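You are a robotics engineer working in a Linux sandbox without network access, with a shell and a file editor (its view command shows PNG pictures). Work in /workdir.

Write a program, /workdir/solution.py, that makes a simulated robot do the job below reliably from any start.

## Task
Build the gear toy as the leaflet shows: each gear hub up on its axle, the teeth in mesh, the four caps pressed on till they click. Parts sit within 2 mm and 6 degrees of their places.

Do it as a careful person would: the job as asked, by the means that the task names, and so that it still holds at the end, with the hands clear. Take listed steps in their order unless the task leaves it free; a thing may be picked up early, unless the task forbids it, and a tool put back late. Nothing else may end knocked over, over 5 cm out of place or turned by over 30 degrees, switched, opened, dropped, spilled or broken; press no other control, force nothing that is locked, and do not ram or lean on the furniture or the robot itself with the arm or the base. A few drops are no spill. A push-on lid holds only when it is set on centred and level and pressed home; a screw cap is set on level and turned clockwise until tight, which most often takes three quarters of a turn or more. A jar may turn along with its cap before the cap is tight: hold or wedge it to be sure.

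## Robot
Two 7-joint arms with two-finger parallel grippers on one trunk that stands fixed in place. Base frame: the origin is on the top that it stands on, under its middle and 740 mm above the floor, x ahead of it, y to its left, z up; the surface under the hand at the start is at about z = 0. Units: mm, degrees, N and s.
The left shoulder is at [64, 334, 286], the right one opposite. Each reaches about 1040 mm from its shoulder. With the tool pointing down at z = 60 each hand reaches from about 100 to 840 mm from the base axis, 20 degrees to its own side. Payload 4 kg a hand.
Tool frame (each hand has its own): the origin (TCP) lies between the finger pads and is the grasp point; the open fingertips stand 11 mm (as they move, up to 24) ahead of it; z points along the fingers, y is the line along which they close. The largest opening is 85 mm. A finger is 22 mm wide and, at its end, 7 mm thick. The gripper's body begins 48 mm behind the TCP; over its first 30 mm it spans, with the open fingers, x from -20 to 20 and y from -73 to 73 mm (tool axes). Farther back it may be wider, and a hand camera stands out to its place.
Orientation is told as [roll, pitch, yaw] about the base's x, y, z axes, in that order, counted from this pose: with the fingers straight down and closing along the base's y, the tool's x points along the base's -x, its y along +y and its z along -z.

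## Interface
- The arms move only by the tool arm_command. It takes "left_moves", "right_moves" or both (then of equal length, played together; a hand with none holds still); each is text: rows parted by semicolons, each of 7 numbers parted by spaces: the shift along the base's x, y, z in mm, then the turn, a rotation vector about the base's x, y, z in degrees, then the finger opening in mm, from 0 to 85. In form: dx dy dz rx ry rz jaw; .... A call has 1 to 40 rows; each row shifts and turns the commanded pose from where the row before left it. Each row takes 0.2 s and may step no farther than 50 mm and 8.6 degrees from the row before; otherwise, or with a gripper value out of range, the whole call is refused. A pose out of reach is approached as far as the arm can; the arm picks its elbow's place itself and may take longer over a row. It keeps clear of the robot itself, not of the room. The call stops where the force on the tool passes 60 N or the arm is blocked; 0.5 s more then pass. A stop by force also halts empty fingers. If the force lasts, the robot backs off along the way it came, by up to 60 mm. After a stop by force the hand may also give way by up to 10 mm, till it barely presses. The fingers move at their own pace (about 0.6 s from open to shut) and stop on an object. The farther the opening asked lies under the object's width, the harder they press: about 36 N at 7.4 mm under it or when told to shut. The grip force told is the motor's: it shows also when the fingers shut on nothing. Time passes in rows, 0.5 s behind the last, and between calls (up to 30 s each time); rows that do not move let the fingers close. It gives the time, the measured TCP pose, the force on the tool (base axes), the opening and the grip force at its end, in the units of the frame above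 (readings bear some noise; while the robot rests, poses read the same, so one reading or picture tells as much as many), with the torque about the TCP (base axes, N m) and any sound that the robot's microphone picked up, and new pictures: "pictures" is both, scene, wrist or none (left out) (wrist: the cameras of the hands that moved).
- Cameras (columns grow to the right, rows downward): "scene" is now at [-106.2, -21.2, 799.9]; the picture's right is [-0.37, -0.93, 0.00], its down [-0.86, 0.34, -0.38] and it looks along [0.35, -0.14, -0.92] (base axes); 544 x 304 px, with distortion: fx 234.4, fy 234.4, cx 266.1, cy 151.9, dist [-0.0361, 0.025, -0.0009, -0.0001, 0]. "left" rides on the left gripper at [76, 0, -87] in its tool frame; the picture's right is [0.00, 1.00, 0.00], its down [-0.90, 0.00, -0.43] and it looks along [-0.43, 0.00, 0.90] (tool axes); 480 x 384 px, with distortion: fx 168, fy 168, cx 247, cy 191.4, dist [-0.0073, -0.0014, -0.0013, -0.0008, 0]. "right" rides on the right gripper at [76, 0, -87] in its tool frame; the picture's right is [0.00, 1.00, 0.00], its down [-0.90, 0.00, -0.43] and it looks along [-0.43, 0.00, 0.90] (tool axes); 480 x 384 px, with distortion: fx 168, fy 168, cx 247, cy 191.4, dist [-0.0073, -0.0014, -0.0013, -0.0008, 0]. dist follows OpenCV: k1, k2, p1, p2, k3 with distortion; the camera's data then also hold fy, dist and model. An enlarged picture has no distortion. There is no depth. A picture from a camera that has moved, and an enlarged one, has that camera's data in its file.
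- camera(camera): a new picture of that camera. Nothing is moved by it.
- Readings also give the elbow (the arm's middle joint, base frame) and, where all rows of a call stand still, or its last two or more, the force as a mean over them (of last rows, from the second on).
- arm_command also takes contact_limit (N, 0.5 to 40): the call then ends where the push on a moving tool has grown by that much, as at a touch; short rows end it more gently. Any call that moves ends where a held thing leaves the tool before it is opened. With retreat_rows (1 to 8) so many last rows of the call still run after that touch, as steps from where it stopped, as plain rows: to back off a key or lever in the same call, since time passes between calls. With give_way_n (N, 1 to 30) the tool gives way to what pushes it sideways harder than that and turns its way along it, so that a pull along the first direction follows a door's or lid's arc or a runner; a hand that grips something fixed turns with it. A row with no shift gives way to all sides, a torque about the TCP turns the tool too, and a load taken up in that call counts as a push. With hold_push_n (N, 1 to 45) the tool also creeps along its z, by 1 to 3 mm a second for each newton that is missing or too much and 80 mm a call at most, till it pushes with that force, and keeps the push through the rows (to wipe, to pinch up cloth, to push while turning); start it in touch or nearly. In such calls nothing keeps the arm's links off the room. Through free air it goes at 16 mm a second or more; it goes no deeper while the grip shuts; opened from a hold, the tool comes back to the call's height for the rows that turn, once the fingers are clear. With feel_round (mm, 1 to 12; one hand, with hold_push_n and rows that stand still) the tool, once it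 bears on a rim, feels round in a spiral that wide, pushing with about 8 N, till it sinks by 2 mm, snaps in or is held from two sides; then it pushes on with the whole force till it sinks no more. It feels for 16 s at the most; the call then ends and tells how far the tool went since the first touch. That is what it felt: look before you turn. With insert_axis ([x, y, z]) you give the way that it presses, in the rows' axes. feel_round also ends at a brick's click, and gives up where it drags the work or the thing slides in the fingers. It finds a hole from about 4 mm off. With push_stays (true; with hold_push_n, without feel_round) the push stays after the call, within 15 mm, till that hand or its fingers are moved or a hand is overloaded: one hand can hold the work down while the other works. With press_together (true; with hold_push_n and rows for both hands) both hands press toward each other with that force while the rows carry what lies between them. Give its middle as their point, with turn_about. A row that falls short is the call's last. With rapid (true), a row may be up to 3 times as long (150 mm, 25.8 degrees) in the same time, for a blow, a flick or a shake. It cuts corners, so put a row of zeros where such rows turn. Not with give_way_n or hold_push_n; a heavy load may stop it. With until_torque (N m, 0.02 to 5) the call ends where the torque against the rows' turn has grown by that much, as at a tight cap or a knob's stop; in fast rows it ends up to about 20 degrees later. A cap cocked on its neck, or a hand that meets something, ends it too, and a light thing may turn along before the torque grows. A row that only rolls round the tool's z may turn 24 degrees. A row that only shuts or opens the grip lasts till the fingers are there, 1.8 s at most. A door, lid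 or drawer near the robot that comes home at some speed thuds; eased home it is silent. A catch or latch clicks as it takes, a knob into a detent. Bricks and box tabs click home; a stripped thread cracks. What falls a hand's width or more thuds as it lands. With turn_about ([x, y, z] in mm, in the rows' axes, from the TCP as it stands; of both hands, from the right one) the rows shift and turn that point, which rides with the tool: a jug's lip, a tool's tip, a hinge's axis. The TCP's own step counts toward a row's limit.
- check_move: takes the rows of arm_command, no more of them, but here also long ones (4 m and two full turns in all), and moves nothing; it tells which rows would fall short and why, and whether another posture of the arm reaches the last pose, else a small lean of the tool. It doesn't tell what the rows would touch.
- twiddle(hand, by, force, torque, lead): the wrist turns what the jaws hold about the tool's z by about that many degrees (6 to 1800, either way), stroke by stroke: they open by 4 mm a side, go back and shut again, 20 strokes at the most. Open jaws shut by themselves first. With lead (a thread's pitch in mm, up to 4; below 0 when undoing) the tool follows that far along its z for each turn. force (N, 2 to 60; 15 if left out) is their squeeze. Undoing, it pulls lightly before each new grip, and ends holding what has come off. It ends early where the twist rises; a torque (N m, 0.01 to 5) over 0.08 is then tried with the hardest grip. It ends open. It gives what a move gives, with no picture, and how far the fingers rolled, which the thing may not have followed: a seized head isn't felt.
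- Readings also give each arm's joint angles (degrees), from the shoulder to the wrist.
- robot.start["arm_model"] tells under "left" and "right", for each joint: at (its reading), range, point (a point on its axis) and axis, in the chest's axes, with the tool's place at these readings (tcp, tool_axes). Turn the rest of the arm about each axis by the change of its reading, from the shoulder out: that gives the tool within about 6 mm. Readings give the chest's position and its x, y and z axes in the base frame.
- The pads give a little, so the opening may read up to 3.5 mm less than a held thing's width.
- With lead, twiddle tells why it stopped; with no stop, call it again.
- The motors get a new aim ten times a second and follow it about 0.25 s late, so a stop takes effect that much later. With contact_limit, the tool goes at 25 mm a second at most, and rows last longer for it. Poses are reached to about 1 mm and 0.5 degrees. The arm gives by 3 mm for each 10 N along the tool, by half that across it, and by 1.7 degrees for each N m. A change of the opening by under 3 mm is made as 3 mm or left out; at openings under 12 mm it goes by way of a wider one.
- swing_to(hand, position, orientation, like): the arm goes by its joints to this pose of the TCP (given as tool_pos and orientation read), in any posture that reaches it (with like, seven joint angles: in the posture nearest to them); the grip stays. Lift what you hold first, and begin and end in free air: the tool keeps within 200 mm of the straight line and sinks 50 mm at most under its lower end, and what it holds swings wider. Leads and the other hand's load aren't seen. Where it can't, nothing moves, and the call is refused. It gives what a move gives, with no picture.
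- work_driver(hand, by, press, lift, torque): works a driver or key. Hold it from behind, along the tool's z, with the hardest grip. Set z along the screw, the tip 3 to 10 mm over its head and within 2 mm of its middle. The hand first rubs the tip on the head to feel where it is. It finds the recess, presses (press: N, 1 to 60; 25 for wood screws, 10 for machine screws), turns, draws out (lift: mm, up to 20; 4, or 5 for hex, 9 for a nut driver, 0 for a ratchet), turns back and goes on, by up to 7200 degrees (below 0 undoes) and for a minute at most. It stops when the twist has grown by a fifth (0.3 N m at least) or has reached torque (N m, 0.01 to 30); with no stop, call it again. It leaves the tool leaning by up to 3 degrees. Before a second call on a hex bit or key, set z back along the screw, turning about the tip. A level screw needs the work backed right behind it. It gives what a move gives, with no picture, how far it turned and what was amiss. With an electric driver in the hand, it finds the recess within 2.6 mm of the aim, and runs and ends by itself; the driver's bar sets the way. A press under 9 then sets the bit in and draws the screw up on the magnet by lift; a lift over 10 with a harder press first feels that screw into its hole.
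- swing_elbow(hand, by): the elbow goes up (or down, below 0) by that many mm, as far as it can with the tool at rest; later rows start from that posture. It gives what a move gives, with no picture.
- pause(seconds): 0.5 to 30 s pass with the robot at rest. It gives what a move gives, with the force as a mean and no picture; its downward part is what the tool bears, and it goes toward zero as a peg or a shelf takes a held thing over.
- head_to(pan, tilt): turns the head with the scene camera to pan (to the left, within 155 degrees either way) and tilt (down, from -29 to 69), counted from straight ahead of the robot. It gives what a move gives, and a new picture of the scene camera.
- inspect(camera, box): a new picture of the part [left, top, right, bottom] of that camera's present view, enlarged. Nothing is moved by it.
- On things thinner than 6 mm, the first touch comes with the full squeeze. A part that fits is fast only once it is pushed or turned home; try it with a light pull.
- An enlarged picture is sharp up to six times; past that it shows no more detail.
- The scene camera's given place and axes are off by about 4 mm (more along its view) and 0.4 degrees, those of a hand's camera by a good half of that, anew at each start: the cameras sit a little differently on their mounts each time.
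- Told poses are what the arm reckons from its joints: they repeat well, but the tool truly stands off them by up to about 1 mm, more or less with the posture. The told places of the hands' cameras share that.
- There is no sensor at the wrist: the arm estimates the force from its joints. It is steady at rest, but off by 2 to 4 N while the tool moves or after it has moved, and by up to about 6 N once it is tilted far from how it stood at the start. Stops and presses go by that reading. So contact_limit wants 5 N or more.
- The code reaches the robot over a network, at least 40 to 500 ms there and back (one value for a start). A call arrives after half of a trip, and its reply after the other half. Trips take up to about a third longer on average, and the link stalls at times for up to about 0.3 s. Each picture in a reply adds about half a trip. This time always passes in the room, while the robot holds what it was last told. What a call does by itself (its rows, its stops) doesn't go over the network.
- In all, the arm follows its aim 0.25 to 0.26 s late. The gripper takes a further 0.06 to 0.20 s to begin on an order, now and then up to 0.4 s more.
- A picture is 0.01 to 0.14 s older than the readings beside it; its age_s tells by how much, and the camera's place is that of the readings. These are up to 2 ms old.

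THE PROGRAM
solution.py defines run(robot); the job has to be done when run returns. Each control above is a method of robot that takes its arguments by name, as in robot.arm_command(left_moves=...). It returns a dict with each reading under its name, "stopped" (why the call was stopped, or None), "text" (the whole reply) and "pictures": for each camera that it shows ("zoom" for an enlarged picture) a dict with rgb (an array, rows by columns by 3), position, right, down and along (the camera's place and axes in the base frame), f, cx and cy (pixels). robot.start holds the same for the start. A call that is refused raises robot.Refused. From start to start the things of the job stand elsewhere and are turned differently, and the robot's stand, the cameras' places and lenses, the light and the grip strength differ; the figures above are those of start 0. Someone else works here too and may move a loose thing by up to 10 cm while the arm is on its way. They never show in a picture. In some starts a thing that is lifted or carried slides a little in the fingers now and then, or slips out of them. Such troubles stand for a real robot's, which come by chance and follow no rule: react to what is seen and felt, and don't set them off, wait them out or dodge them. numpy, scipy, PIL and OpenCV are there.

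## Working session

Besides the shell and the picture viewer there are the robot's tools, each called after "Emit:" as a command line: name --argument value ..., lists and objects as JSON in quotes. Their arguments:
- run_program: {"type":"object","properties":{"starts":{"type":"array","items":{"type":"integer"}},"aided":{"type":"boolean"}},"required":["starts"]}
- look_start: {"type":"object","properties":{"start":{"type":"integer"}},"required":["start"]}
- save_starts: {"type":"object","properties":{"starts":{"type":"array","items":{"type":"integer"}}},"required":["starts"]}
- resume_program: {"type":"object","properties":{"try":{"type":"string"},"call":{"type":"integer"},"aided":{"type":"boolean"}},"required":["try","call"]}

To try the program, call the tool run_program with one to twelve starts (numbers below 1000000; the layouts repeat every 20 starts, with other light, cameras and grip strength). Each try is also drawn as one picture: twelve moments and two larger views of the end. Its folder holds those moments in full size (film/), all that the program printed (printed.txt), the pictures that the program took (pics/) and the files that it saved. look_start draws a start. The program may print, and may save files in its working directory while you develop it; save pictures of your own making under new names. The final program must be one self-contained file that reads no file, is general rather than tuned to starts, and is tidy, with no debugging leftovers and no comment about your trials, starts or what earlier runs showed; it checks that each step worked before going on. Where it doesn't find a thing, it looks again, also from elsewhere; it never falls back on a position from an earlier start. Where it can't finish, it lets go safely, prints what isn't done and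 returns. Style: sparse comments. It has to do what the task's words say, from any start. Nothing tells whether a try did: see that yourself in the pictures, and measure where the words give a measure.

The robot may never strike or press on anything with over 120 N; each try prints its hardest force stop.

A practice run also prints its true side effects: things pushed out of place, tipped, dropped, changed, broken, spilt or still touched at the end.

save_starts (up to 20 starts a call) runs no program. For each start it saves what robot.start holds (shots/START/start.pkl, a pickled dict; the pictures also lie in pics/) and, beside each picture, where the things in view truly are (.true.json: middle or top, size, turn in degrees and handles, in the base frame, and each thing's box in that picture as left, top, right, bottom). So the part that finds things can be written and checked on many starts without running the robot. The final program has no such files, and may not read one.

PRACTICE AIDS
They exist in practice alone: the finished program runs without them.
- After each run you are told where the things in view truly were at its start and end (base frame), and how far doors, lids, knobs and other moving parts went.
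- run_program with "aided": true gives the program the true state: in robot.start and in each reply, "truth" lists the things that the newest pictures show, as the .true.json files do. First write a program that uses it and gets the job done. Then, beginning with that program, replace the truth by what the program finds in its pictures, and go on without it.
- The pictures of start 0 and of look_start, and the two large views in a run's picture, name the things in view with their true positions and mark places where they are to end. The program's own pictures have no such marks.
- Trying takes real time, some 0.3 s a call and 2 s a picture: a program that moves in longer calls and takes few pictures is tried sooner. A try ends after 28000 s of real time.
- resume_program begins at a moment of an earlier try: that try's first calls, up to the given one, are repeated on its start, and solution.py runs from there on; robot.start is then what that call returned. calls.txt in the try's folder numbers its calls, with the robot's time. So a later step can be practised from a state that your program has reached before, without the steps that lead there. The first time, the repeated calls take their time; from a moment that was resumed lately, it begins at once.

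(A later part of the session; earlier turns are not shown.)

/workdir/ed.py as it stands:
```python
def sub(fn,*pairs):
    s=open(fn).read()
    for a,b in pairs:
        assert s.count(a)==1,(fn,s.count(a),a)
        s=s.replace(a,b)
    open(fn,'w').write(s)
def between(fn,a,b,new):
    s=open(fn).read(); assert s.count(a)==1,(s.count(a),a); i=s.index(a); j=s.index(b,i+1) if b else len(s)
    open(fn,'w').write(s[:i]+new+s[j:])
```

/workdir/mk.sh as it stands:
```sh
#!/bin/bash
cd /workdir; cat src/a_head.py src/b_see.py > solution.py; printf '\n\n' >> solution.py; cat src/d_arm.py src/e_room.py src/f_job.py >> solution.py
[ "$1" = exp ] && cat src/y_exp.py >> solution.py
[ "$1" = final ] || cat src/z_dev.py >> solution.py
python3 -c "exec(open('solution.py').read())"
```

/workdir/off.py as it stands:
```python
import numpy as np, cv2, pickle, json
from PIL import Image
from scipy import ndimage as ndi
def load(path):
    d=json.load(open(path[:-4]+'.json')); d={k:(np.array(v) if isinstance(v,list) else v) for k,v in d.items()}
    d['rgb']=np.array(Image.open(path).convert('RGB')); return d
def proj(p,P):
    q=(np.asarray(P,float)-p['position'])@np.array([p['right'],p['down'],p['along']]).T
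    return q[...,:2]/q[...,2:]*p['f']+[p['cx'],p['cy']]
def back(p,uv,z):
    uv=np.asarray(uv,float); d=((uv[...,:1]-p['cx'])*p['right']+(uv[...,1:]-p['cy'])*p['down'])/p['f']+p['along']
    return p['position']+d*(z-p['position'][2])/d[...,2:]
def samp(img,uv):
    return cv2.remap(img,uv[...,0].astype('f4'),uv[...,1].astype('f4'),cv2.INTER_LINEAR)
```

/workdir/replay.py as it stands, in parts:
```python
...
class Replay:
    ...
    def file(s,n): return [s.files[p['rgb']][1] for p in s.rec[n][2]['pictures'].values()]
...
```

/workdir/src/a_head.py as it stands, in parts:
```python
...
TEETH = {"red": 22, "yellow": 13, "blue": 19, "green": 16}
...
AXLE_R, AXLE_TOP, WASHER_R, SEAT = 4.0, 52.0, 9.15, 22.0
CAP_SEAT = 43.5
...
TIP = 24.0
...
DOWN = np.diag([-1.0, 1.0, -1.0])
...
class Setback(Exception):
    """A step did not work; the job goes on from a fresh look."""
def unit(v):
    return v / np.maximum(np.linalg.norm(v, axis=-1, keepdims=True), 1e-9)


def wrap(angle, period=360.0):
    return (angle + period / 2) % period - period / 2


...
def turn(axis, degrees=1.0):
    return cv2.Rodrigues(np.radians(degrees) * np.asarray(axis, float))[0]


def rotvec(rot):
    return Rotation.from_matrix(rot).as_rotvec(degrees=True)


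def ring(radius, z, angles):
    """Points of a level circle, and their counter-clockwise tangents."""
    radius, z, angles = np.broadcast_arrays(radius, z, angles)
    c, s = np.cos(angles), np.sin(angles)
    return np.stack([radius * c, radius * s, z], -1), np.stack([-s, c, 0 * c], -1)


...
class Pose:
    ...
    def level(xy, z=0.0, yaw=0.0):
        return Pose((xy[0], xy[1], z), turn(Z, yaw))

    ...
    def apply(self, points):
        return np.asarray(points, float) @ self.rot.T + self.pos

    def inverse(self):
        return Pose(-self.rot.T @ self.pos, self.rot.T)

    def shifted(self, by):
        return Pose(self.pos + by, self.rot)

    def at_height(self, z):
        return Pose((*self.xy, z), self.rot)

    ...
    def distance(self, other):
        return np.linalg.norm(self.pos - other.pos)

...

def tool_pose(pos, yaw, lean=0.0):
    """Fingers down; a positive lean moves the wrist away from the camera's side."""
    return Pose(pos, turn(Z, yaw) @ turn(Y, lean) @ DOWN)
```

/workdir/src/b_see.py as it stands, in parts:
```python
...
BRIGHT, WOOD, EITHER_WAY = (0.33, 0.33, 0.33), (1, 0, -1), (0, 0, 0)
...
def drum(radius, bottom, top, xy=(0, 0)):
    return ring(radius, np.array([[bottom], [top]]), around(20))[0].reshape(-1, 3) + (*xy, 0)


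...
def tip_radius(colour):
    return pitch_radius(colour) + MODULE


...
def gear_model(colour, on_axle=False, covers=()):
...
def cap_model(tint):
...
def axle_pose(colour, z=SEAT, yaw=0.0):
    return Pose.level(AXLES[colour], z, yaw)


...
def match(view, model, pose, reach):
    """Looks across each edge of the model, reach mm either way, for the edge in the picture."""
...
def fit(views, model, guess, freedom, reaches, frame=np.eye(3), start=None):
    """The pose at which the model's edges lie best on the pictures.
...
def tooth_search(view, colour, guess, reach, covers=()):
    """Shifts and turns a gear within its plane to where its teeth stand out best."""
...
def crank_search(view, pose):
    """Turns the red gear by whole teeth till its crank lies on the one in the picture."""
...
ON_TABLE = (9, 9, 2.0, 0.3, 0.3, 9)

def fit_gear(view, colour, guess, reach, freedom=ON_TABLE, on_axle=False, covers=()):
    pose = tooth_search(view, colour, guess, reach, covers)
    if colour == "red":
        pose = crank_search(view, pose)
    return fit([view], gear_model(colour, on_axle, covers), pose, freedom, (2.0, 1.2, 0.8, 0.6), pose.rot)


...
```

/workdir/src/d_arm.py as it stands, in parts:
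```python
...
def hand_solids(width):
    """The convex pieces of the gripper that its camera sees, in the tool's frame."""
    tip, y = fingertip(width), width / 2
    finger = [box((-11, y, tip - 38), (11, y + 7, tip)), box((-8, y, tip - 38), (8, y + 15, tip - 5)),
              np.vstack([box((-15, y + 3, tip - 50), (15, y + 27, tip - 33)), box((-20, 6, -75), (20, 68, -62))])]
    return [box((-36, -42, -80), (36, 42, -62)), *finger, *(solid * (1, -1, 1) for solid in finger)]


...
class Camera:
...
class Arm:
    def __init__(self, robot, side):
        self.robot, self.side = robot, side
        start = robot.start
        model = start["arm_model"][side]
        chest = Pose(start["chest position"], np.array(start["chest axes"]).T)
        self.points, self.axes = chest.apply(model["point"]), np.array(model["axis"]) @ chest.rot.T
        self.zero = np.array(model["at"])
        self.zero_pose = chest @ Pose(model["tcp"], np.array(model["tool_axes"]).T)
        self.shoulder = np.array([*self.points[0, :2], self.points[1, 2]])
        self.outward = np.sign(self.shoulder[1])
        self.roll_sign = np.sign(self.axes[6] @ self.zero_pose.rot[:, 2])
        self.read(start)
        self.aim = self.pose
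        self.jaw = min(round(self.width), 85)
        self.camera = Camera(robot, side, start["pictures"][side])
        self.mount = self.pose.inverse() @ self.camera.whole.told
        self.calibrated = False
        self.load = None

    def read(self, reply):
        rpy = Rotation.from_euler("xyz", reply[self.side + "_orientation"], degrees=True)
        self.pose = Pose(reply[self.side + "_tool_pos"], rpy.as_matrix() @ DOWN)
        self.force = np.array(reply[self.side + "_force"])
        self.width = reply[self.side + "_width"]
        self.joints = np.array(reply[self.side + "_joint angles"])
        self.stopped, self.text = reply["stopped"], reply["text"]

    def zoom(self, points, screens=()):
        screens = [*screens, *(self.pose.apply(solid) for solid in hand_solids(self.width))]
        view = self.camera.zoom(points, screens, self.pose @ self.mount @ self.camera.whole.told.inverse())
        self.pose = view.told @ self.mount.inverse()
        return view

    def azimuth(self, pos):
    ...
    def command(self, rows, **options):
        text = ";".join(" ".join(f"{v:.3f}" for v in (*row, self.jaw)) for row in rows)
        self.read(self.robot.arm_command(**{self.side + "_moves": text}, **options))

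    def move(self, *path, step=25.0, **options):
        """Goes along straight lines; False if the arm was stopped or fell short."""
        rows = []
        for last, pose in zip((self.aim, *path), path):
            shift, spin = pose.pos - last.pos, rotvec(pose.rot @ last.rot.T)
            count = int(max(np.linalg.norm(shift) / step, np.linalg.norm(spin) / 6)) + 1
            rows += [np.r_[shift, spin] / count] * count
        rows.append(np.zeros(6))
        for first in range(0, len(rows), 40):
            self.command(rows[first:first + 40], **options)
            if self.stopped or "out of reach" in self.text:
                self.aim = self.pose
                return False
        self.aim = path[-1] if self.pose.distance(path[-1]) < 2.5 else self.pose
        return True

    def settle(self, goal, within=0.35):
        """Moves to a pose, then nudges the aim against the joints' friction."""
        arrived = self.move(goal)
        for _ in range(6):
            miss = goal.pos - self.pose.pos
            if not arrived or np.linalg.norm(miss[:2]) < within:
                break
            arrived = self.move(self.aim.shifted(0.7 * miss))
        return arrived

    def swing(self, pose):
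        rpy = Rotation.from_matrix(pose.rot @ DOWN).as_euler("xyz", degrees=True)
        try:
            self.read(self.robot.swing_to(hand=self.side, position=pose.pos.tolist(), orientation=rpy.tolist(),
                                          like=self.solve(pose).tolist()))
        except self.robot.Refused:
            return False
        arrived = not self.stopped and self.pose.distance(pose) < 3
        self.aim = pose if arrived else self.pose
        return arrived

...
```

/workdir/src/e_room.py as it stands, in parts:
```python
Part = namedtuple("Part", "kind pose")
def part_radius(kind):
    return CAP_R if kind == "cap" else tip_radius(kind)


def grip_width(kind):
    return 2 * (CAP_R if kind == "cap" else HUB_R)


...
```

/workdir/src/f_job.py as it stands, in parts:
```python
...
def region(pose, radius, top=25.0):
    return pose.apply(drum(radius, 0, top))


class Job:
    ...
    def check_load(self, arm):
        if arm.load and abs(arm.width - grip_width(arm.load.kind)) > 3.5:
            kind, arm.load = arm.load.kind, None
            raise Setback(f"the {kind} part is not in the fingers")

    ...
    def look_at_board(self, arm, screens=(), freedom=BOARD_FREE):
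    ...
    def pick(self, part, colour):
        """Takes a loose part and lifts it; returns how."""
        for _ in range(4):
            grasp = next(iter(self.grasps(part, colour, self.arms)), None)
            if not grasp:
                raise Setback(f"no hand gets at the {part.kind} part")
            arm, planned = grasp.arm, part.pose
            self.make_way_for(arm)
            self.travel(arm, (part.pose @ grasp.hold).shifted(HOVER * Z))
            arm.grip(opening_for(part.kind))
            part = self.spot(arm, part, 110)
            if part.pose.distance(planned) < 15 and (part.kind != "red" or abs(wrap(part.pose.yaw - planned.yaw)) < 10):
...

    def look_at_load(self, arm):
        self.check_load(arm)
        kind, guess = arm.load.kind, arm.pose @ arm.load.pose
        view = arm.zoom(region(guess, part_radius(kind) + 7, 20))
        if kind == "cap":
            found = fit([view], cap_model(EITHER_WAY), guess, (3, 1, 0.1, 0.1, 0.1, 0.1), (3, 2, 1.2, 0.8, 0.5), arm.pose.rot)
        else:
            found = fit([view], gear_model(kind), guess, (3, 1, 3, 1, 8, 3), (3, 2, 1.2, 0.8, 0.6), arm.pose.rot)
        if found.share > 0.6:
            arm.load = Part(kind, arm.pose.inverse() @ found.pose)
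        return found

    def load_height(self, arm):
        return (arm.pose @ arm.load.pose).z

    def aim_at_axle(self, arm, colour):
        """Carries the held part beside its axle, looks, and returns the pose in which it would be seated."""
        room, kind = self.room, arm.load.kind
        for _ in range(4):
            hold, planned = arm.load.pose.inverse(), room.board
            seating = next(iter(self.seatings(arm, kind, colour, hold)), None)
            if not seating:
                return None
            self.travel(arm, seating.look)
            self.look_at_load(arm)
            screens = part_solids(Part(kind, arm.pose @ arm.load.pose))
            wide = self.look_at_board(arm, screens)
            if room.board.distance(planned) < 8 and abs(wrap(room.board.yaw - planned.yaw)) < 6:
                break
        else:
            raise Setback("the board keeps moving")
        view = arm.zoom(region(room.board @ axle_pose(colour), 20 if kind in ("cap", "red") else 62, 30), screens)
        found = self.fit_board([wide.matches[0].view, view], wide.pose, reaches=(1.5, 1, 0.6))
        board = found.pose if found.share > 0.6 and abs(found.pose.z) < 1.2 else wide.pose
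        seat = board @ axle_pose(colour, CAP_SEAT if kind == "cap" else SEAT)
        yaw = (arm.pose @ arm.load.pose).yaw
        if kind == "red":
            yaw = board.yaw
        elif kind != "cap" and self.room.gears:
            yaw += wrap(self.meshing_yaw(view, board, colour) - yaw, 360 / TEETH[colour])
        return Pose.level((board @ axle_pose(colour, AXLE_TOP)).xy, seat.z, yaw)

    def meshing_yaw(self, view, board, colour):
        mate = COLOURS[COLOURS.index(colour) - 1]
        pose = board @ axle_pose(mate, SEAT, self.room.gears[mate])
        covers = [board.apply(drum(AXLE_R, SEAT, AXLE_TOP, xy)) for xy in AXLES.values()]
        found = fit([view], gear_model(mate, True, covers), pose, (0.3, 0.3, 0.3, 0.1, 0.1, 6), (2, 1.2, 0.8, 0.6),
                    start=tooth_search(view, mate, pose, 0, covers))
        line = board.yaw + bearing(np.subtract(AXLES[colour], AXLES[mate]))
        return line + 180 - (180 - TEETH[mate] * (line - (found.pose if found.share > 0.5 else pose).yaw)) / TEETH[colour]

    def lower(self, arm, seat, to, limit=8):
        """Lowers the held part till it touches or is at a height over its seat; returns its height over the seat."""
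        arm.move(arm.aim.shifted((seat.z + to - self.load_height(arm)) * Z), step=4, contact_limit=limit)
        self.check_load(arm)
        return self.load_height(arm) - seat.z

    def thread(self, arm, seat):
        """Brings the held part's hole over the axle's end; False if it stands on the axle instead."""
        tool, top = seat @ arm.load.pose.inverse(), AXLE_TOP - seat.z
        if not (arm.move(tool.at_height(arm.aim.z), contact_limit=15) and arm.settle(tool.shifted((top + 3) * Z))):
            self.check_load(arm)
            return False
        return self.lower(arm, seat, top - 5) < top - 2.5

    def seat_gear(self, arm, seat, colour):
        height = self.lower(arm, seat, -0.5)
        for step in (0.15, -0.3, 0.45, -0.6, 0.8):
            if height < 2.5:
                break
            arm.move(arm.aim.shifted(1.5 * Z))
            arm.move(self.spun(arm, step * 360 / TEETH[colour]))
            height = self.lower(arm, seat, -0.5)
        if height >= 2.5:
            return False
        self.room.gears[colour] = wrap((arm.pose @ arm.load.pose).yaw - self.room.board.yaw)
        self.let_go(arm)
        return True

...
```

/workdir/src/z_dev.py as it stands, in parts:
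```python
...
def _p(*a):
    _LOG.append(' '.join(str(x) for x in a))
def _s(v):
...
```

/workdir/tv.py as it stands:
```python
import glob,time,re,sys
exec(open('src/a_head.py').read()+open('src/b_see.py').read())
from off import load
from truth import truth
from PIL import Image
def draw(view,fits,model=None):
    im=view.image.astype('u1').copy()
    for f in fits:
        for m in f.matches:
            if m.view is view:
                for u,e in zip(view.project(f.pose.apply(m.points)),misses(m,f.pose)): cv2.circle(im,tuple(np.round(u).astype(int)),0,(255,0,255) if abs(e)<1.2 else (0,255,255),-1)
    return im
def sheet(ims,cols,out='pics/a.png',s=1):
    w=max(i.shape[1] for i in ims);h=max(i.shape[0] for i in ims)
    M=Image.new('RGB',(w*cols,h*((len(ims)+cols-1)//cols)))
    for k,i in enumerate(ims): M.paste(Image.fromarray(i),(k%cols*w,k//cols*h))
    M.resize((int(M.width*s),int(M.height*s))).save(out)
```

```bash
cd /workdir && python3 - <<'EOF'
exec(open('ed.py').read())
sub('src/a_head.py',("""def tool_pose(pos""","""CAMERA_MOUNT = Pose((75.7, 0, -87.6), turn(Y, -25.5) @ turn(Z, 90))


def tool_pose(pos"""))
sub('src/d_arm.py',
("""        self.read(start)
        self.aim = self.pose
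        self.jaw = min(round(self.width), 85)
        self.camera = Camera(robot, side, start["pictures"][side])
        self.mount = self.pose.inverse() @ self.camera.whole.told
""","""        self.offset, self.offsets = np.zeros(3), {}
        self.read(start)
        self.aim = self.pose
        self.jaw = min(round(self.width), 85)
        self.camera = Camera(robot, side, start["pictures"][side])
        self.agree_with(self.camera.whole)
"""),
("""        self.pose = Pose(reply[self.side + "_tool_pos"], rpy.as_matrix() @ DOWN)
""","""        self.reading = tuple(reply[self.side + "_tool_pos"])
        self.pose = Pose(self.reading + self.offset, rpy.as_matrix() @ DOWN)
"""),
("""    def zoom(self, points, screens=()):
        screens = [*screens, *(self.pose.apply(solid) for solid in hand_solids(self.width))]
        view = self.camera.zoom(points, screens, self.pose @ self.mount @ self.camera.whole.told.inverse())
        self.pose = view.told @ self.mount.inverse()
        return view
""","""    def agree_with(self, view):
        \"\"\"The camera's told place stands a little off the tool's reading; poses are kept in the camera's terms.\"\"\"
        self.pose = view.told @ CAMERA_MOUNT.inverse()
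        self.offsets[self.reading] = self.pose.pos - self.reading
        offset = np.mean(list(self.offsets.values())[-6:], 0)
        self.aim, self.offset = self.aim.shifted(offset - self.offset), offset

    def zoom(self, points, screens=()):
        screens = [*screens, *(self.pose.apply(solid) for solid in hand_solids(self.width))]
        view = self.camera.zoom(points, screens, self.pose @ CAMERA_MOUNT @ self.camera.whole.told.inverse())
        self.agree_with(view)
        return view
"""),
("position=pose.pos.tolist(), orientation=rpy.tolist(),\n                                          like","position=(pose.pos - self.offset).tolist(),\n                                          orientation=rpy.tolist(), like"))
between('src/d_arm.py',"    def move(self, *path","    def swing(self","""    def move(self, goal, step=25.0, **options):
        \"\"\"Goes along a straight line; False if the arm was stopped or fell short.\"\"\"
        start = self.aim
        shift, spin = goal.pos - start.pos, rotvec(goal.rot @ start.rot.T)
        count = min(int(max(np.linalg.norm(shift) / step, np.linalg.norm(spin) / 6)) + 1, 39)
        self.command([np.r_[shift, spin] / count] * count + [np.zeros(6)], **options)
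        if not self.stopped and "out of reach" not in self.text:
            self.aim = goal
            return True
        self.aim = self.pose
        if "on the row's line" in self.text and np.linalg.norm(spin) < 1:
            self.aim = goal.shifted(unit(shift) * ((self.pose.pos - goal.pos) @ unit(shift)))
        return False

""")
sub('src/b_see.py',
("""def fit_gear(view, colour, guess, reach, freedom=ON_TABLE, on_axle=False, covers=()):
    pose = tooth_search(view, colour, guess, reach, covers)
    if colour == "red":
        pose = crank_search(view, pose)
    return fit([view], gear_model(colour, on_axle, covers), pose, freedom, (2.0, 1.2, 0.8, 0.6), pose.rot)
""","""def fit_gear(view, colour, guess, reach, freedom=ON_TABLE, on_axle=False, covers=(), held_by=None):
    pose = tooth_search(view, colour, guess, reach, covers)
    if colour == "red" and not held_by:
        pose = crank_search(view, pose)
    return fit([view], gear_model(colour, on_axle, covers), pose, freedom, (2.0, 1.2, 0.8, 0.6), (held_by or pose).rot)
"""))
f='src/f_job.py'
sub(f,("abs(arm.width - grip_width(arm.load.kind)) > 3.5","not -5.5 < arm.width - grip_width(arm.load.kind) < 3"))
between(f,"    def look_at_load(self","    def load_height(","""    def look_at_load(self, arm):
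        \"\"\"Finds how the part sits in the fingers, where it may have slid or pivoted.\"\"\"
        self.check_load(arm)
        kind, guess = arm.load.kind, arm.pose @ arm.load.pose
        view = arm.zoom(region(guess, part_radius(kind) + 8, 20))
        pads, fits = arm.pose @ Pose((TIP - 6) * Z), []
        for pivot in (0, 8, -8, 16, -16, 24, -24):
            start = pads @ Pose(rot=turn(Y, pivot)) @ pads.inverse() @ guess
            if kind == "cap":
                fits.append(fit([view], cap_model(EITHER_WAY), start, (0.3, 1, 4, 0.1, 2, 0.1), (3, 2, 1.2, 0.8, 0.5), pads.rot))
            else:
                fits.append(fit_gear(view, kind, start, 3, (3, 1, 3, 1, 8, 3), held_by=pads))
            if fits[-1].share > (0.6 if kind == "cap" else 0.85):
                break
        found = max(fits, key=lambda f: f.share)
        if found.share > 0.5:
            arm.load = Part(kind, arm.pose.inverse() @ found.pose)
        return found

""")
between(f,"            wide = self.look_at_board(arm, screens)","    def meshing_yaw","""            board = self.look_at_board(arm, screens).pose
            if room.board.distance(planned) < 8 and abs(wrap(room.board.yaw - planned.yaw)) < 6:
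                break
        else:
            raise Setback("the board keeps moving")
        yaw = (arm.pose @ arm.load.pose).yaw
        if kind == "red":
            yaw = board.yaw
        elif kind != "cap":
            yaw += wrap(self.meshing_yaw(arm, board, colour, screens) - yaw, 360 / TEETH[colour])
        return Pose.level((board @ axle_pose(colour, AXLE_TOP)).xy, CAP_SEAT if kind == "cap" else SEAT, yaw)

""")
sub(f,("def meshing_yaw(self, view, board, colour):","def meshing_yaw(self, arm, board, colour, screens):"),
("""        covers = [board.apply(drum(AXLE_R""","""        view = arm.zoom(region(pose, tip_radius(mate) + 5, 10), screens)
        covers = [board.apply(drum(AXLE_R"""),
("""        line = board.yaw + bearing""","""        _p('mate', _s(found), _s(pose))
        line = board.yaw + bearing"""))
between(f,"    def thread(self","    def seat_gear(","""    def thread(self, arm, seat):
        \"\"\"Brings the held part's hole over the axle's end; False if it keeps standing on the axle instead.\"\"\"
        tool, top = seat @ arm.load.pose.inverse(), AXLE_TOP - seat.z
        for aside in (np.zeros(3), *ring(1.4, 0, np.radians([0, 180, 90, 270]))[0]):
            above = tool.shifted(tool.rot @ aside + (top + 3) * Z)
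            if not (arm.move(above.at_height(arm.aim.z), contact_limit=15) and arm.move(above, contact_limit=10)):
                break
            height = self.lower(arm, seat, top - 5)
            if top - 3 < height < top - 0.9:
                height = self.lower(arm, seat, top - 5, 14)
            if height < top - 3:
                return True
            arm.move(arm.aim.at_height(above.z))
        self.check_load(arm)
        return False

""")
sub(f,("""        if height >= 2.5:
            return False
""","""        found = self.look_at_load(arm)
        if height >= 2.5:
            return False
"""),("for _ in range(4):\n            try:","for _ in range(6):\n            try:"))
EOF
./mk.sh
```

```text
(no output)
```

Emit:
run_program --starts '[2,3,4,7,8,9]'

```text
start 2: the program ran to its end; ended at 421 s after 267 calls; force stops 0; side effects: none; picture: runs/014_start2/film.png
truly, at the start (base frame, mm): gear board middle [280.0, 51.0, 26.0], turned -177.0 degrees; red gear middle [197.0, -237.0, 17.0], turned -108.0 degrees; yellow gear middle [308.0, -208.0, 10.0], turned -49.0 degrees; blue gear middle [251.0, 251.0, 10.0], turned -15.0 degrees; green gear middle [382.0, 261.0, 10.0], turned 53.0 degrees; axle cap middle [481.0, 305.0, 9.0], turned 165.0 degrees; axle cap middle [383.0, 406.0, 9.0], turned 140.0 degrees; axle cap middle [393.0, -300.0, 9.0], turned -7.0 degrees; axle cap middle [307.0, -73.0, 9.0], turned 43.0 degrees; leaflet middle [550.0, -37.0, 133.0], turned -90.0 degrees; top plate middle [325.0, 535.0, 24.0], turned -86.0 degrees; lantern rib middle [360.0, 673.0, 75.0], turned -90.0 degrees; lantern rib middle [315.0, 673.0, 75.0], turned -90.0 degrees
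truly, at the end (base frame, mm): gear board middle [279.0, 51.0, 26.0], turned -177.0 degrees; red gear middle [339.0, 61.0, 39.0], turned 171.0 degrees; yellow gear middle [296.0, 30.0, 32.0], turned -17.0 degrees; blue gear middle [255.0, 56.0, 32.0], turned -99.0 degrees; green gear middle [211.0, 27.0, 32.0], turned 100.0 degrees; axle cap middle [296.0, 30.0, 52.0], turned 86.0 degrees; axle cap middle [255.0, 56.0, 52.0], turned 60.0 degrees; axle cap middle [211.0, 27.0, 52.0], turned 51.0 degrees; axle cap middle [339.0, 60.0, 52.0], turned 98.0 degrees; lantern rib middle [360.0, 673.0, 75.0], turned -90.0 degrees; lantern rib middle [315.0, 673.0, 75.0], turned -90.0 degrees; lantern rib middle [270.0, 673.0, 75.0], turned -90.0 degrees; top plate middle [325.0, 535.0, 24.0], turned -86.0 degrees; leaflet middle [579.0, 850.0, 133.0], turned -90.0 degrees; white base middle [261.0, -825.0, 18.0], turned -92.0 degrees; lantern base middle [285.0, 850.0, 78.0], turned -90.0 degrees
left to do []
calls 267 time 420.5 cpu 10

start 3: the program ran to its end; ended at 613 s after 323 calls; force stops 0; side effects: none; picture: runs/014_start3/film.png
truly, at the start (base frame, mm): gear board middle [215.0, -42.0, 26.0], turned 124.0 degrees; red gear middle [381.0, -197.0, 17.0], turned 177.0 degrees; yellow gear middle [258.0, -231.0, 10.0], turned 43.0 degrees; blue gear middle [402.0, 95.0, 10.0], turned 124.0 degrees; green gear middle [275.0, 218.0, 10.0], turned -123.0 degrees; axle cap middle [144.0, 131.0, 9.0], turned -167.0 degrees; axle cap middle [174.0, 172.0, 9.0], turned 0.0 degrees; axle cap middle [412.0, -10.0, 9.0], turned -68.0 degrees; axle cap middle [461.0, -263.0, 9.0], turned 134.0 degrees; leaflet middle [573.0, 23.0,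 133.0], turned -90.0 degrees; top plate middle [325.0, 485.0, 24.0], turned -86.0 degrees
truly, at the end (base frame, mm): gear board middle [216.0, -41.0, 26.0], turned 124.0 degrees; red gear middle [255.0, -88.0, 39.0], turned 124.0 degrees; yellow gear middle [207.0, -66.0, 32.0], turned 98.0 degrees; blue gear middle [208.0, -18.0, 32.0], turned 84.0 degrees; green gear middle [160.0, 5.0, 32.0], turned 136.0 degrees; axle cap middle [207.0, -66.0, 52.0], turned 168.0 degrees; axle cap middle [207.0, -18.0, 52.0], turned -10.0 degrees; axle cap middle [255.0, -88.0, 52.0], turned 7.0 degrees; axle cap middle [160.0, 5.0, 52.0], turned -166.0 degrees; lantern rib middle [360.0, 623.0, 75.0], turned -90.0 degrees; lantern rib middle [315.0, 623.0, 75.0], turned -90.0 degrees; lantern rib middle [270.0, 623.0, 75.0], turned -90.0 degrees; top plate middle [325.0, 485.0, 24.0], turned -86.0 degrees; leaflet middle [579.0, 800.0, 133.0], turned -90.0 degrees
Setback: the cap part is not where it was
Setback: the cap part is not where it was
left to do []
calls 323 time 613.1 cpu 16

start 4: the program ran to its end; ended at 572 s after 296 calls; force stops 0; side effects: none; picture: runs/014_start4/film.png
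truly, at the start (base frame, mm): gear board middle [330.0, 67.0, 26.0], turned 179.0 degrees; red gear middle [415.0, -122.0, 17.0], turned -25.0 degrees; yellow gear middle [214.0, -329.0, 10.0], turned -66.0 degrees; blue gear middle [261.0, 220.0, 10.0], turned 69.0 degrees; green gear middle [470.0, 355.0, 10.0], turned 3.0 degrees; axle cap middle [488.0, -46.0, 9.0], turned 29.0 degrees; axle cap middle [338.0, 211.0, 9.0], turned 21.0 degrees; axle cap middle [422.0, -228.0, 9.0], turned -101.0 degrees; axle cap middle [356.0, -286.0, 9.0], turned 73.0 degrees; leaflet middle [620.0, 43.0, 133.0], turned -89.0 degrees; top plate middle [375.0, 535.0, 24.0], turned -86.0 degrees
truly, at the end (base frame, mm): gear board middle [330.0, 66.0, 26.0], turned 179.0 degrees; red gear middle [391.0, 71.0, 39.0], turned 178.0 degrees; yellow gear middle [346.0, 45.0, 32.0], turned 46.0 degrees; blue gear middle [307.0, 73.0, 32.0], turned -16.0 degrees; green gear middle [260.0, 47.0, 32.0], turned 36.0 degrees; axle cap middle [345.0, 44.0, 52.0], turned -167.0 degrees; axle cap middle [391.0, 72.0, 52.0], turned 35.0 degrees; axle cap middle [306.0, 72.0, 52.0], turned -25.0 degrees; axle cap middle [260.0, 47.0, 52.0], turned 136.0 degrees; lantern rib middle [410.0, 673.0, 75.0], turned -90.0 degrees; lantern rib middle [365.0, 673.0, 75.0], turned -90.0 degrees; lantern rib middle [320.0, 673.0, 75.0], turned -90.0 degrees; top plate middle [375.0, 535.0, 24.0], turned -86.0 degrees; white base middle [311.0, -825.0, 18.0], turned -92.0 degrees; lantern base middle [335.0, 850.0, 78.0], turned -90.0 degrees; leaflet middle [629.0, 850.0, 133.0], turned -90.0 degrees
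left to do []
calls 296 time 571.4 cpu 11

start 7: the program ran to its end; ended at 522 s after 339 calls; force stops 0; side effects: none; picture: runs/014_start7/film.png
truly, at the start (base frame, mm): gear board middle [366.0, 103.0, 26.0], turned -91.0 degrees; red gear middle [229.0, -46.0, 17.0], turned 178.0 degrees; yellow gear middle [492.0, -161.0, 10.0], turned -145.0 degrees; blue gear middle [235.0, 173.0, 10.0], turned 94.0 degrees; green gear middle [336.0, 309.0, 10.0], turned -170.0 degrees; axle cap middle [384.0, 443.0, 9.0], turned 85.0 degrees; axle cap middle [229.0, 294.0, 9.0], turned -78.0 degrees; axle cap middle [488.0, 156.0, 9.0], turned 114.0 degrees; axle cap middle [330.0, -205.0, 9.0], turned -91.0 degrees; leaflet middle [629.0, 100.0, 133.0], turned -90.0 degrees; top plate middle [375.0, 585.0, 24.0], turned -86.0 degrees
truly, at the end (base frame, mm): gear board middle [366.0, 104.0, 26.0], turned -91.0 degrees; red gear middle [362.0, 165.0, 39.0], turned -92.0 degrees; yellow gear middle [389.0, 119.0, 32.0], turned -58.0 degrees; blue gear middle [360.0, 81.0, 32.0], turned 92.0 degrees; green gear middle [386.0, 34.0, 32.0], turned -28.0 degrees; axle cap middle [386.0, 34.0, 52.0], turned 25.0 degrees; axle cap middle [389.0, 119.0, 52.0], turned -47.0 degrees; axle cap middle [362.0, 165.0, 52.0], turned 67.0 degrees; axle cap middle [360.0, 80.0, 52.0], turned -64.0 degrees; lantern rib middle [410.0, 723.0, 75.0], turned -90.0 degrees; lantern rib middle [365.0, 723.0, 75.0], turned -90.0 degrees; top plate middle [375.0, 585.0, 24.0], turned -86.0 degrees; white base middle [311.0, -775.0, 18.0], turned -92.0 degrees; white base middle [219.0, -775.0, 18.0], turned -88.0 degrees
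Setback: the yellow part is not where it was
left to do []
calls 339 time 521.5 cpu 14

start 8: the program ran to its end; ended at 403 s after 255 calls; force stops 0; side effects: none; picture: runs/014_start8/film.png
truly, at the start (base frame, mm): gear board middle [179.0, 75.0, 26.0], turned -65.0 degrees; red gear middle [394.0, 9.0, 17.0], turned 123.0 degrees; yellow gear middle [392.0, -126.0, 10.0], turned 163.0 degrees; blue gear middle [266.0, 288.0, 10.0], turned 19.0 degrees; green gear middle [373.0, 144.0, 10.0], turned -118.0 degrees; axle cap middle [117.0, 264.0, 9.0], turned -70.0 degrees; axle cap middle [385.0, 269.0, 9.0], turned 55.0 degrees; axle cap middle [364.0, -380.0, 9.0], turned -34.0 degrees; axle cap middle [245.0, -262.0, 9.0], turned -114.0 degrees; leaflet middle [579.0, -4.0, 133.0], turned -90.0 degrees; top plate middle [325.0, 485.0, 24.0], turned -86.0 degrees
truly, at the end (base frame, mm): gear board middle [179.0, 76.0, 26.0], turned -66.0 degrees; red gear middle [149.0, 128.0, 39.0], turned -66.0 degrees; yellow gear middle [193.0, 99.0, 32.0], turned -62.0 degrees; blue gear middle [184.0, 52.0, 32.0], turned 43.0 degrees; green gear middle [227.0, 21.0, 32.0], turned 39.0 degrees; axle cap middle [117.0, 264.0, 9.0], turned -70.0 degrees; axle cap middle [385.0, 269.0, 9.0], turned 55.0 degrees; axle cap middle [364.0, -380.0, 9.0], turned -34.0 degrees; axle cap middle [245.0, -262.0, 9.0], turned -114.0 degrees; lantern rib middle [360.0, 623.0, 75.0], turned -90.0 degrees; lantern rib middle [315.0, 623.0, 75.0], turned -90.0 degrees; lantern rib middle [270.0, 623.0, 75.0], turned -90.0 degrees; top plate middle [325.0, 485.0, 24.0], turned -86.0 degrees; leaflet middle [579.0, 800.0, 133.0], turned -90.0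 degrees
Setback: the green part is not in the fingers
Setback: the right arm found no way
Setback: the right arm found no way
Setback: the right arm found no way
Setback: the right arm found no way
Setback: the right arm found no way
left to do [('cap', 'red'), ('cap', 'yellow'), ('cap', 'blue'), ('cap', 'green')]
calls 255 time 402.7 cpu 20

start 9: the program ran to its end; ended at 496 s after 279 calls; force stops 0; side effects: none; picture: runs/014_start9/film.png
truly, at the start (base frame, mm): gear board middle [201.0, 61.0, 26.0], turned 32.0 degrees; red gear middle [441.0, -173.0, 17.0], turned -116.0 degrees; yellow gear middle [311.0, -125.0, 10.0], turned -117.0 degrees; blue gear middle [495.0, 345.0, 10.0], turned 104.0 degrees; green gear middle [465.0, 59.0, 10.0], turned -84.0 degrees; axle cap middle [432.0, 231.0, 9.0], turned -171.0 degrees; axle cap middle [392.0, 126.0, 9.0], turned -15.0 degrees; axle cap middle [350.0, -213.0, 9.0], turned -100.0 degrees; axle cap middle [182.0, -133.0, 9.0], turned -114.0 degrees; leaflet middle [631.0, 65.0, 133.0], turned -91.0 degrees; top plate middle [375.0, 535.0, 24.0], turned -86.0 degrees
truly, at the end (base frame, mm): gear board middle [201.0, 61.0, 26.0], turned 33.0 degrees; red gear middle [153.0, 23.0, 39.0], turned 42.0 degrees; yellow gear middle [175.0, 71.0, 32.0], turned 48.0 degrees; blue gear middle [224.0, 68.0, 32.0], turned -38.0 degrees; green gear middle [248.0, 115.0, 32.0], turned -168.0 degrees; axle cap middle [224.0, 69.0, 52.0], turned 149.0 degrees; axle cap middle [176.0, 71.0, 52.0], turned -101.0 degrees; axle cap middle [248.0, 116.0, 52.0], turned -51.0 degrees; axle cap middle [153.0, 23.0, 52.0], turned -168.0 degrees; lantern rib middle [410.0, 673.0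, 75.0], turned -90.0 degrees; lantern rib middle [365.0, 673.0, 75.0], turned -90.0 degrees; lantern rib middle [320.0, 673.0, 75.0], turned -90.0 degrees; top plate middle [375.0, 535.0, 24.0], turned -86.0 degrees; white base middle [311.0, -825.0, 18.0], turned -92.0 degrees; leaflet middle [629.0, 850.0, 133.0], turned -90.0 degrees; lantern base middle [335.0, 850.0, 78.0], turned -90.0 degrees
left to do []
calls 279 time 496.2 cpu 10
```

```bash
cd /workdir && cat > summ.py <<'EOF'
import sys,re
for run in sys.argv[1:]:
    print('==',run); out=''
    for l in open(run+'/trace.txt'):
        s=l.strip()
        if m:=re.match(r'(#\d+) > fit_part (\w+) (\w+)',s): out+=f'\n {m[1]} {m[2][:3]}:'
        elif m:=re.search(r'look_at_load (\w)\w+ = Fit\(\[\S+ \S+ (\S+) y(\S+) r\[(.*?)\]\] (\S+) n\d+\) \w+\[(\S+ \S+ \S+)',s): out+=f' {m[1].upper()}({m[5]} z{float(m[2]):.1f} y{float(m[3]):.0f})' if float(m[2])<50 else f' {m[1].upper()}({m[5]} {m[6]})'
        elif m:=re.search(r'lower .*= (\S+) F',s): out+=f' {float(m[1]):.1f}'
        elif 'snap' in s: out+=' SNAP'
        elif s.startswith('mate'): out+=' m'+re.search(r'\]\] (\S+) n',s)[1]
        elif '> set_down' in s: out+=' DOWN'
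        elif 'left the tool' in s: out+=' SLIP'
        elif 'thud' in s: out+=' THUD'
        elif m:=re.search(r'inspect_axle.*= \(Fit\(\[\S+ \S+ (\S+) y(\S+) r.*?\]\] (\S+) n\d+\),(?:Fit\(\[\S+ \S+ (\S+) .*?\]\] (\S+))?',s): out+=f' => z{float(m[1]):.1f} y{float(m[2]):.0f} {m[3]}'+(f' cap {m[4]} {m[5]}' if m[4] else '')
        elif s.startswith('!') and not out.endswith(s): out+=' '+s
    print(out[1:])
EOF
python3 summ.py runs/014_start{2,3,4,7,8,9}
```

```text
== runs/014_start2
 #40 red: L(1.00 -0.24 -0.05 31.15) 24.9 0.6 L(0.95 z23.0 y-172) => z22.8 y172 1.00
 #66 yel: R(1.00 1.63 -0.12 31.26) m1.00 25.0 0.5 R(0.93 z22.8 y40) => z23.0 y39 1.00
 #97 blu: R(0.99 -0.17 -0.12 31.22) m1.00 25.2 0.3 R(0.92 z22.9 y-79) => z23.2 y-79 0.98
 #124 gre: L(0.96 -0.71 -0.04 31.69) m0.96 24.2 0.2 L(0.85 z22.8 y55) => z23.1 y56 1.00
 #155 cap: L(1.00 0.04 0.00 25.85) 3.4 SNAP -2.6 -3.1 => z22.9 y172 1.00 cap 43.87 1.00
 #181 cap: L(0.97 0.57 0.05 26.35) 3.3 SNAP -2.8 -3.0 => z22.8 y38 1.00 cap 43.36 1.00
 #207 cap: L(1.00 -0.31 0.04 25.93) 3.2 -0.2 -3.5 SNAP -3.6 -3.6 => z23.1 y-80 0.98 cap 43.96 1.00
 #235 cap: R(1.00 0.29 -0.05 26.42) 3.5 SNAP -2.6 -3.2 => z22.9 y56 1.00 cap 43.83 0.98
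== runs/014_start3
 #38 red: R(0.99 -0.54 0.02 31.95) 25.6 0.4 R(0.94 z22.8 y124) => z22.9 y124 1.00
 #65 yel: L(1.00 -0.85 0.15 32.16) m1.00 24.8 0.0 L(0.80 z22.6 y45) => z22.9 y44 1.00
 #95 blu: L(0.94 -0.17 0.19 31.69) m0.97 25.6 0.6 L(0.88 z22.9 y-50) => z23.2 y-50 0.92
 #122 gre: R(1.00 -0.33 0.02 31.63) m0.96 24.5 4.6 4.7 4.6 4.6 4.7 4.6 R(0.93 z27.1 y-108) R(0.99 0.17 0.07 31.37) m0.99 24.9 0.3 R(0.91 z22.8 y-112) => z22.9 y-112 1.00
 #178 cap: ! the cap part is not where it was
 #193 cap: R(0.91 0.27 0.05 26.58) 3.6 SNAP -1.6 -2.3 => z22.7 y124 1.00 cap 44.19 1.00
 #220 cap: ! the cap part is not where it was
 #238 cap: L(1.00 -0.09 0.25 26.14) 4.0 SNAP -0.8 -0.8 => z23.4 y43 1.00 cap 44.30 0.98
 #265 cap: R(1.00 0.38 0.08 25.72) 3.4 SNAP -0.5 -0.5 => z23.4 y-48 0.97 cap 44.38 1.00
 #294 cap: R(0.97 0.19 0.08 25.99) 4.5 SNAP -0.3 -0.7 => z23.0 y-112 1.00 cap 44.05 1.00
== runs/014_start4
 #42 red: R(1.00 0.10 -0.02 31.87) 25.1 0.6 R(0.95 z22.8 y179) => z23.0 y178 1.00
 #69 yel: DOWN R(1.00 7.82 0.04 33.52) L(0.98 -0.04 0.08 31.56) m1.00 25.0 0.4 L(0.81 z22.5 y102) => z22.5 y102 1.00
 #119 blu: R(0.99 0.03 -0.01 30.94) m1.00 25.4 0.8 R(0.92 z22.5 y-92) => z22.5 y-92 0.97
 #149 gre: L(0.99 -0.38 0.10 31.76) m0.97 24.9 3.8 -0.3 L(0.92 z22.6 y36) => z22.7 y36 1.00
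 #184 cap: L(0.97 0.09 0.07 26.37) 3.3 SNAP 0.2 0.1 => z22.8 y178 1.00 cap 43.96 1.00
 #210 cap: L(1.00 0.11 0.06 25.44) 3.6 SNAP -0.0 0.1 => z22.9 y101 1.00 cap 43.60 1.00
 #236 cap: R(1.00 0.02 0.01 25.93) 3.3 SNAP -0.7 -0.7 => z22.9 y-92 0.97 cap 43.87 1.00
 #266 cap: R(1.00 -0.49 0.00 26.31) 3.3 1.1 SNAP -2.8 -2.9 => z22.8 y36 1.00 cap 43.90 0.98
== runs/014_start7
 #39 red: R(1.00 -0.02 -0.32 32.12) 25.2 0.6 R(0.96 z22.6 y-92) => z22.5 y-92 1.00
 #65 yel: ! the yellow part is not where it was
 #87 yel: DOWN R(1.00 5.23 -0.32 33.19) R(1.00 -0.01 -0.29 31.72) m1.00 25.2 0.5 R(0.86 z22.7 y81) => z22.5 y81 1.00
 #135 blu: R(0.99 -0.21 -0.34 31.25) m1.00 24.8 0.3 R(0.92 z22.6 y-3) => z22.9 y-4 1.00
 #162 gre: L(1.00 0.40 -0.68 31.70) m0.99 25.1 4.5 4.5 4.4 4.8 4.6 0.0 L(0.93 z22.9 y130) => z22.9 y130 1.00
 #207 cap: L(0.94 -0.62 -0.65 26.28) 3.7 SNAP -0.1 -0.2 => z22.9 y-92 1.00 cap 44.08 1.00
 #233 cap: DOWN L(0.89 3.02 -0.67 29.80) R(0.97 -0.36 -0.27 26.32) 3.8 SNAP -0.3 -0.3 => z22.9 y81 1.00 cap 43.87 0.98
 #282 cap: R(0.92 0.30 -0.31 26.26) 3.6 SNAP -0.2 -0.3 => z22.8 y-3 0.97 cap 43.67 0.97
 #308 cap: L(0.89 -0.13 -0.68 25.85) 3.0 SNAP 0.5 0.3 => z22.9 y130 1.00 cap 44.05 1.00
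== runs/014_start8
 #37 red: R(0.99 -0.84 0.23 31.76) 25.5 0.4 R(0.90 z22.8 y-66) => z22.9 y-66 1.00
 #64 yel: R(0.98 -0.63 0.23 30.98) m1.00 24.9 0.5 R(0.84 z22.9 y132) => z22.6 y132 1.00
 #91 blu: DOWN L(0.99 2.18 0.04 33.37) R(0.97 -0.10 0.20 30.97) m1.00 25.1 0.7 R(0.86 z22.9 y24) => z22.9 y24 0.96
 #146 gre: SLIP ! the green part is not in the fingers
 #176 gre: L(0.99 -0.85 0.01 31.95) m0.99 24.8 0.3 L(0.88 z22.5 y-163) => z22.4 y-164 1.00
 #204 cap: ! the right arm found no way
 #218 cap: ! the right arm found no way
 #229 cap: ! the right arm found no way
 #240 cap: ! the right arm found no way
 #251 cap: ! the right arm found no way
== runs/014_start9
 #40 red: R(1.00 -0.12 0.08 31.56) 24.6 0.6 R(0.95 z22.6 y26) => z23.0 y41 1.00
 #67 yel: R(1.00 0.32 0.18 31.63) m1.00 25.4 0.4 R(0.92 z23.0 y158) => z22.8 y158 1.00
 #94 blu: L(0.99 0.10 0.51 31.54) m1.00 25.0 4.7 4.5 4.6 4.7 4.8 0.1 L(0.94 z22.5 y-133) => z22.7 y-134 0.99
 #141 gre: L(0.99 -0.65 0.53 31.56) m0.99 24.9 -0.1 L(0.91 z22.6 y-78) => z22.7 y-78 1.00
 #168 cap: L(0.92 -0.10 0.55 26.18) 4.3 SNAP -0.4 -1.3 => z22.6 y41 1.00 cap 43.85 1.00
 #194 cap: L(0.89 -0.01 0.58 26.55) 3.7 SNAP -1.2 -1.2 => z22.8 y158 0.99 cap 43.41 0.98
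 #220 cap: L(0.89 0.21 0.54 26.51) 3.1 SNAP -1.5 -1.8 => z23.0 y-133 0.99 cap 43.95 1.00
 #246 cap: R(0.97 -0.30 0.15 25.61) 3.2 SNAP -0.7 -1.3 => z23.0 y-78 1.00 cap 43.94 1.00
```

```bash
cd /workdir && python3 - <<'EOF'
import re,glob
for run in sorted(glob.glob('runs/014*')):
    out=run[-6:]
    for l in open(run+'/trace.txt'):
        s=l.strip()
        if m:=re.search(r'< pick = .*\) (red|yellow|blue|green)\[\S+ \S+ \S+ y(\S+)',s): out+=f' | {m[1][0]} {m[2]}'
        elif m:=re.search(r'look_at_load.*\) (red|yellow|blue|green)\[\S+ \S+ \S+ y(\S+)',s): out+=f' {m[2]}'
    print(out)
EOF
grep -A22 -m1 "#135 > aim_at\|#13[0-9] > aim_at_axle right green" runs/014_start3/trace.txt | grep -v STOP | sed 's/^ *//' | cut -c1-170 | head -20
```

```text
start2 | r 10.1 10.3 6.5 | y 19.7 10.4 10.5 | b 69.8 69.8 69.8 | g -19.9 -21.6 -21.6
start3 | r -169.8 -169.7 -169.2 | y -59.7 -58.3 -58.3 | b -29.5 -24.7 -24.6 | g 80.3 80.4 90.6 90.6 90.6
start4 | r 10.1 10.3 10.6 | y 10.9 11.6 | y -59.5 -59.4 -59.6 | b 79.9 80.0 80.1 | g -0.0 0.0 5.1
start7 | r -170.2 -170.0 -168.8 | y -71.1 -71.2 | y 30.0 29.9 29.1 | b 69.6 70.6 70.7 | g -10.8 -11.1 -0.9
start8 | r 0.3 0.2 0.2 | y 30.1 23.2 22.5 | b -10.3 -2.0 | b 70.1 70.1 70.2 | g -30.0 | g -39.9 -46.2 -46.1
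start9 | r 169.8 166.1 172.6 | y 49.8 47.0 46.9 | b -9.6 -10.0 -18.4 | g -39.9 -32.0 -31.0
#138 > aim_at_axle right green
#138 > travel right [111.82 21.89 99.17 y-20.2 r0.4] 
#140 > look_at_load right = Fit([111.07 22.10 67.75 y-100.7 r[ 0.1  -0.14]] 1.00 n128) green[-0.33 0.02 31.63 y80.4 r0.4]
#141 > look_at_board right (arr,arr) = Fit([214.71 -42.34 1.02 y124.6 r[-0.07 -0.08]] 0.98 n193)
#142 > meshing_yaw right [214.71 -42.34 1.02 y124.6 r[-0.07 -0.08]] green (arr,arr)
mate Fit([205.90 -19.82 23.16 y-49.8 r[-0.08 -0.1 ]] 0.96 n171) [205.83 -19.57 22.98 y-49.8 r[-0.07 -0.08]]
< meshing_yaw = 565.94
< aim_at_axle = [158.11 3.16 22.00 y-109.1 r[0. 0.]]
#143 > thread right [158.11 3.16 22.00 y-109.1 r[0. 0.]]
#145 > lower right [158.11 3.16 22.00 y-109.1 r[0. 0.]] 25.00 = 24.48 F[ 0.6 -1.3  0.9] [158.48 2.66 78.11 y-28.7 r0.4]
< thread = True
#146 > seat_gear right [158.11 3.16 22.00 y-109.1 r[0. 0.]] green
#146 > lower right [158.11 3.16 22.00 y-109.1 r[0. 0.]] -0.50
< lower = 4.58 F[ 0.1 -1.1  1.1] [158.48 3.36 58.21 y-28.7 r0.4]
#149 > lower right [158.11 3.16 22.00 y-109.1 r[0. 0.]] -0.50
< lower = 4.68 F[-0.1 -1.2 -0.4] [158.58 3.46 58.31 y-25.3 r0.4]
#152 > lower right [158.11 3.16 22.00 y-109.1 r[0. 0.]] -0.50
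< lower = 4.58 F[ 0.  -0.6  2.4] [158.38 3.26 58.21 y-32.1 r0.5]
#155 > lower right [158.11 3.16 22.00 y-109.1 r[0. 0.]] -0.50
```

```bash
cd /workdir && (grep -B6 -m1 "! the right arm found" runs/014_start8/trace.txt; grep -B4 "^   *! the cap part is not wh" runs/014_start3/trace.txt | grep -v '^ *!' ;  grep -B4 -m1 "! the yellow part is not wh" runs/014_start7/trace.txt; grep -B2 -A1 "left the tool" runs/014_start8/trace.txt )| sed 's/^ *//' | cut -c1-250; grep take_stock runs/014_start8/trace.txt | head -2 | sed 's/ r\[[^]]*\]//g'
```

```text
#204 > fit_part cap red
#204 > pick cap[114.84 262.30 -0.17 y0.0 r[ 0. -0.]] red
#204 > travel left [404.11 570.99 340.00 y125.0 r0.0] 
#207 > travel right [116.27 260.59 117.63 y-50.0 r8.0]
#208 REFUSED swing_to {'hand': 'right', 'position': [117.24710333914238, 261.08929506993377, 117.47229014238165], 'orientation': [-0.0026059628988796654, -8.002914970065559, 130.0007327523625], 'like': [81.30866269869654, 44.40824798737868, 0.0, 76.6
#210 REFUSED swing_to {'hand': 'right', 'position': [117.24710333914238, 261.08929506993377, 117.47229014238165], 'orientation': [-0.0026059628988796654, -8.002914970065559, 130.0007327523625], 'like': [81.30866269869654, 44.40824798737868, 0.0, 76.6
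! the right arm found no way
#178 > fit_part cap red
#178 > pick cap[410.59 -9.75 -0.45 y-0.0 r[ 0.   -0.01]] red
#178 > travel right [410.58 -9.75 116.05 y40.0 r0.0] 
#181 > spot right cap[410.59 -9.75 -0.45 y-0.0 r[ 0.   -0.01]] 110
--
#220 > pick cap[142.35 128.51 -0.10 y0.0 r[ 0. -0.]] yellow
#220 > travel right [142.35 128.51 116.40 y80.0 r0.0] 
#223 > spot right cap[142.35 128.51 -0.10 y0.0 r[ 0. -0.]] 110 = cap[143.78 128.87 -0.80 y0.0 r[-0.01 -0.  ]]
#226 > measure right cap[143.78 128.87 -0.80 y0.0 r[-0.01 -0.  ]] () = Fit([143.78 128.87 -0.80 y0.0 r[-0.01 -0.  ]] 0.00 n60)
#65 > travel right [493.22 -162.20 122.27 y2.8 r0.1] 
#68 > spot right yellow[493.25 -162.22 0.27 y-7.2 r[-0.03 -0.05]] 110 = yellow[493.07 -160.74 0.64 y-6.9 r[ 0.01 -0.01]]
#71 > measure right yellow[493.07 -160.74 0.64 y-6.9 r[ 0.01 -0.01]] () = Fit([492.49 -161.08 0.78 y-6.9 r[ 0.06 -0.2 ]] 1.00 n163)
#74 > measure right yellow[492.49 -161.08 0.78 y-6.9 r[ 0.06 -0.2 ]] (view) = Fit([490.50 -160.84 0.78 y3.4 r[ 0.06 -0.2 ]] 0.00 n146)
! the yellow part is not where it was
#163 > aim_at_axle left green
#163 > travel left [274.13 1.59 99.60 y159.3 r0.3]
#164 t302.6 swing_to STOP stopped (left hand): the held thing left the tool; the commanded pose is now the measured one
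posture off [-13.9   -1.46   0.     2.91  -0.01  -1.5  -74.1 ] [ 56.9   28.06   0.   113.99   0.41  37.8  143.5 ]
  #37 > take_stock (view,view,view,view)  yellow[391.87 -126.50 0.36 y-3.0] red[392.62 8.61 1.03 y123.1] green[370.91 143.42 0.53 y-5.0] blue[263.52 286.17 0.80 y0.1] cap[366.36 -382.39 -0.50 y0.0] cap[382.98 268.41 -0.39 y-0.0] cap[245.59 -263.23 -0.29 y-0.0] cap[114.81 262.34 -0.17 y0.0]
  #176 > take_stock (view,view,view,view)  green[335.67 74.81 0.58 y-6.8] cap[366.37 -382.28 -0.48 y0.0] cap[383.04 268.44 -0.40 y-0.0] cap[245.57 -263.23 -0.28 y-0.0] cap[114.84 262.30 -0.17 y0.0]
```

```bash
cd /workdir && grep -m1 REFUSED runs/014_start8/trace.txt | sed 's/.*like//'; grep -h REFUSED runs/01*/trace.txt | sed 's/.*}//' | sort | uniq -c; cat > t9.py <<'EOF'
from replay import *
import tv
ims=[]
for run,n in (('runs/014_start3',182),('runs/014_start3',227),('runs/014_start7',75)):
    r=Replay(run); ims.append(np.array(Image.open(r.file(n)[0]).convert('RGB')))
tv.sheet(ims,3)
EOF
python3 t9.py
```

```text
': [81.30866269869654, 44.40824798737868, 0.0, 76.68062853056581, -7.445051870822835, 53.84107996571356, -127.1585751478812]} it found no way there; nothing moved
     10  it found no way there; nothing moved
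```

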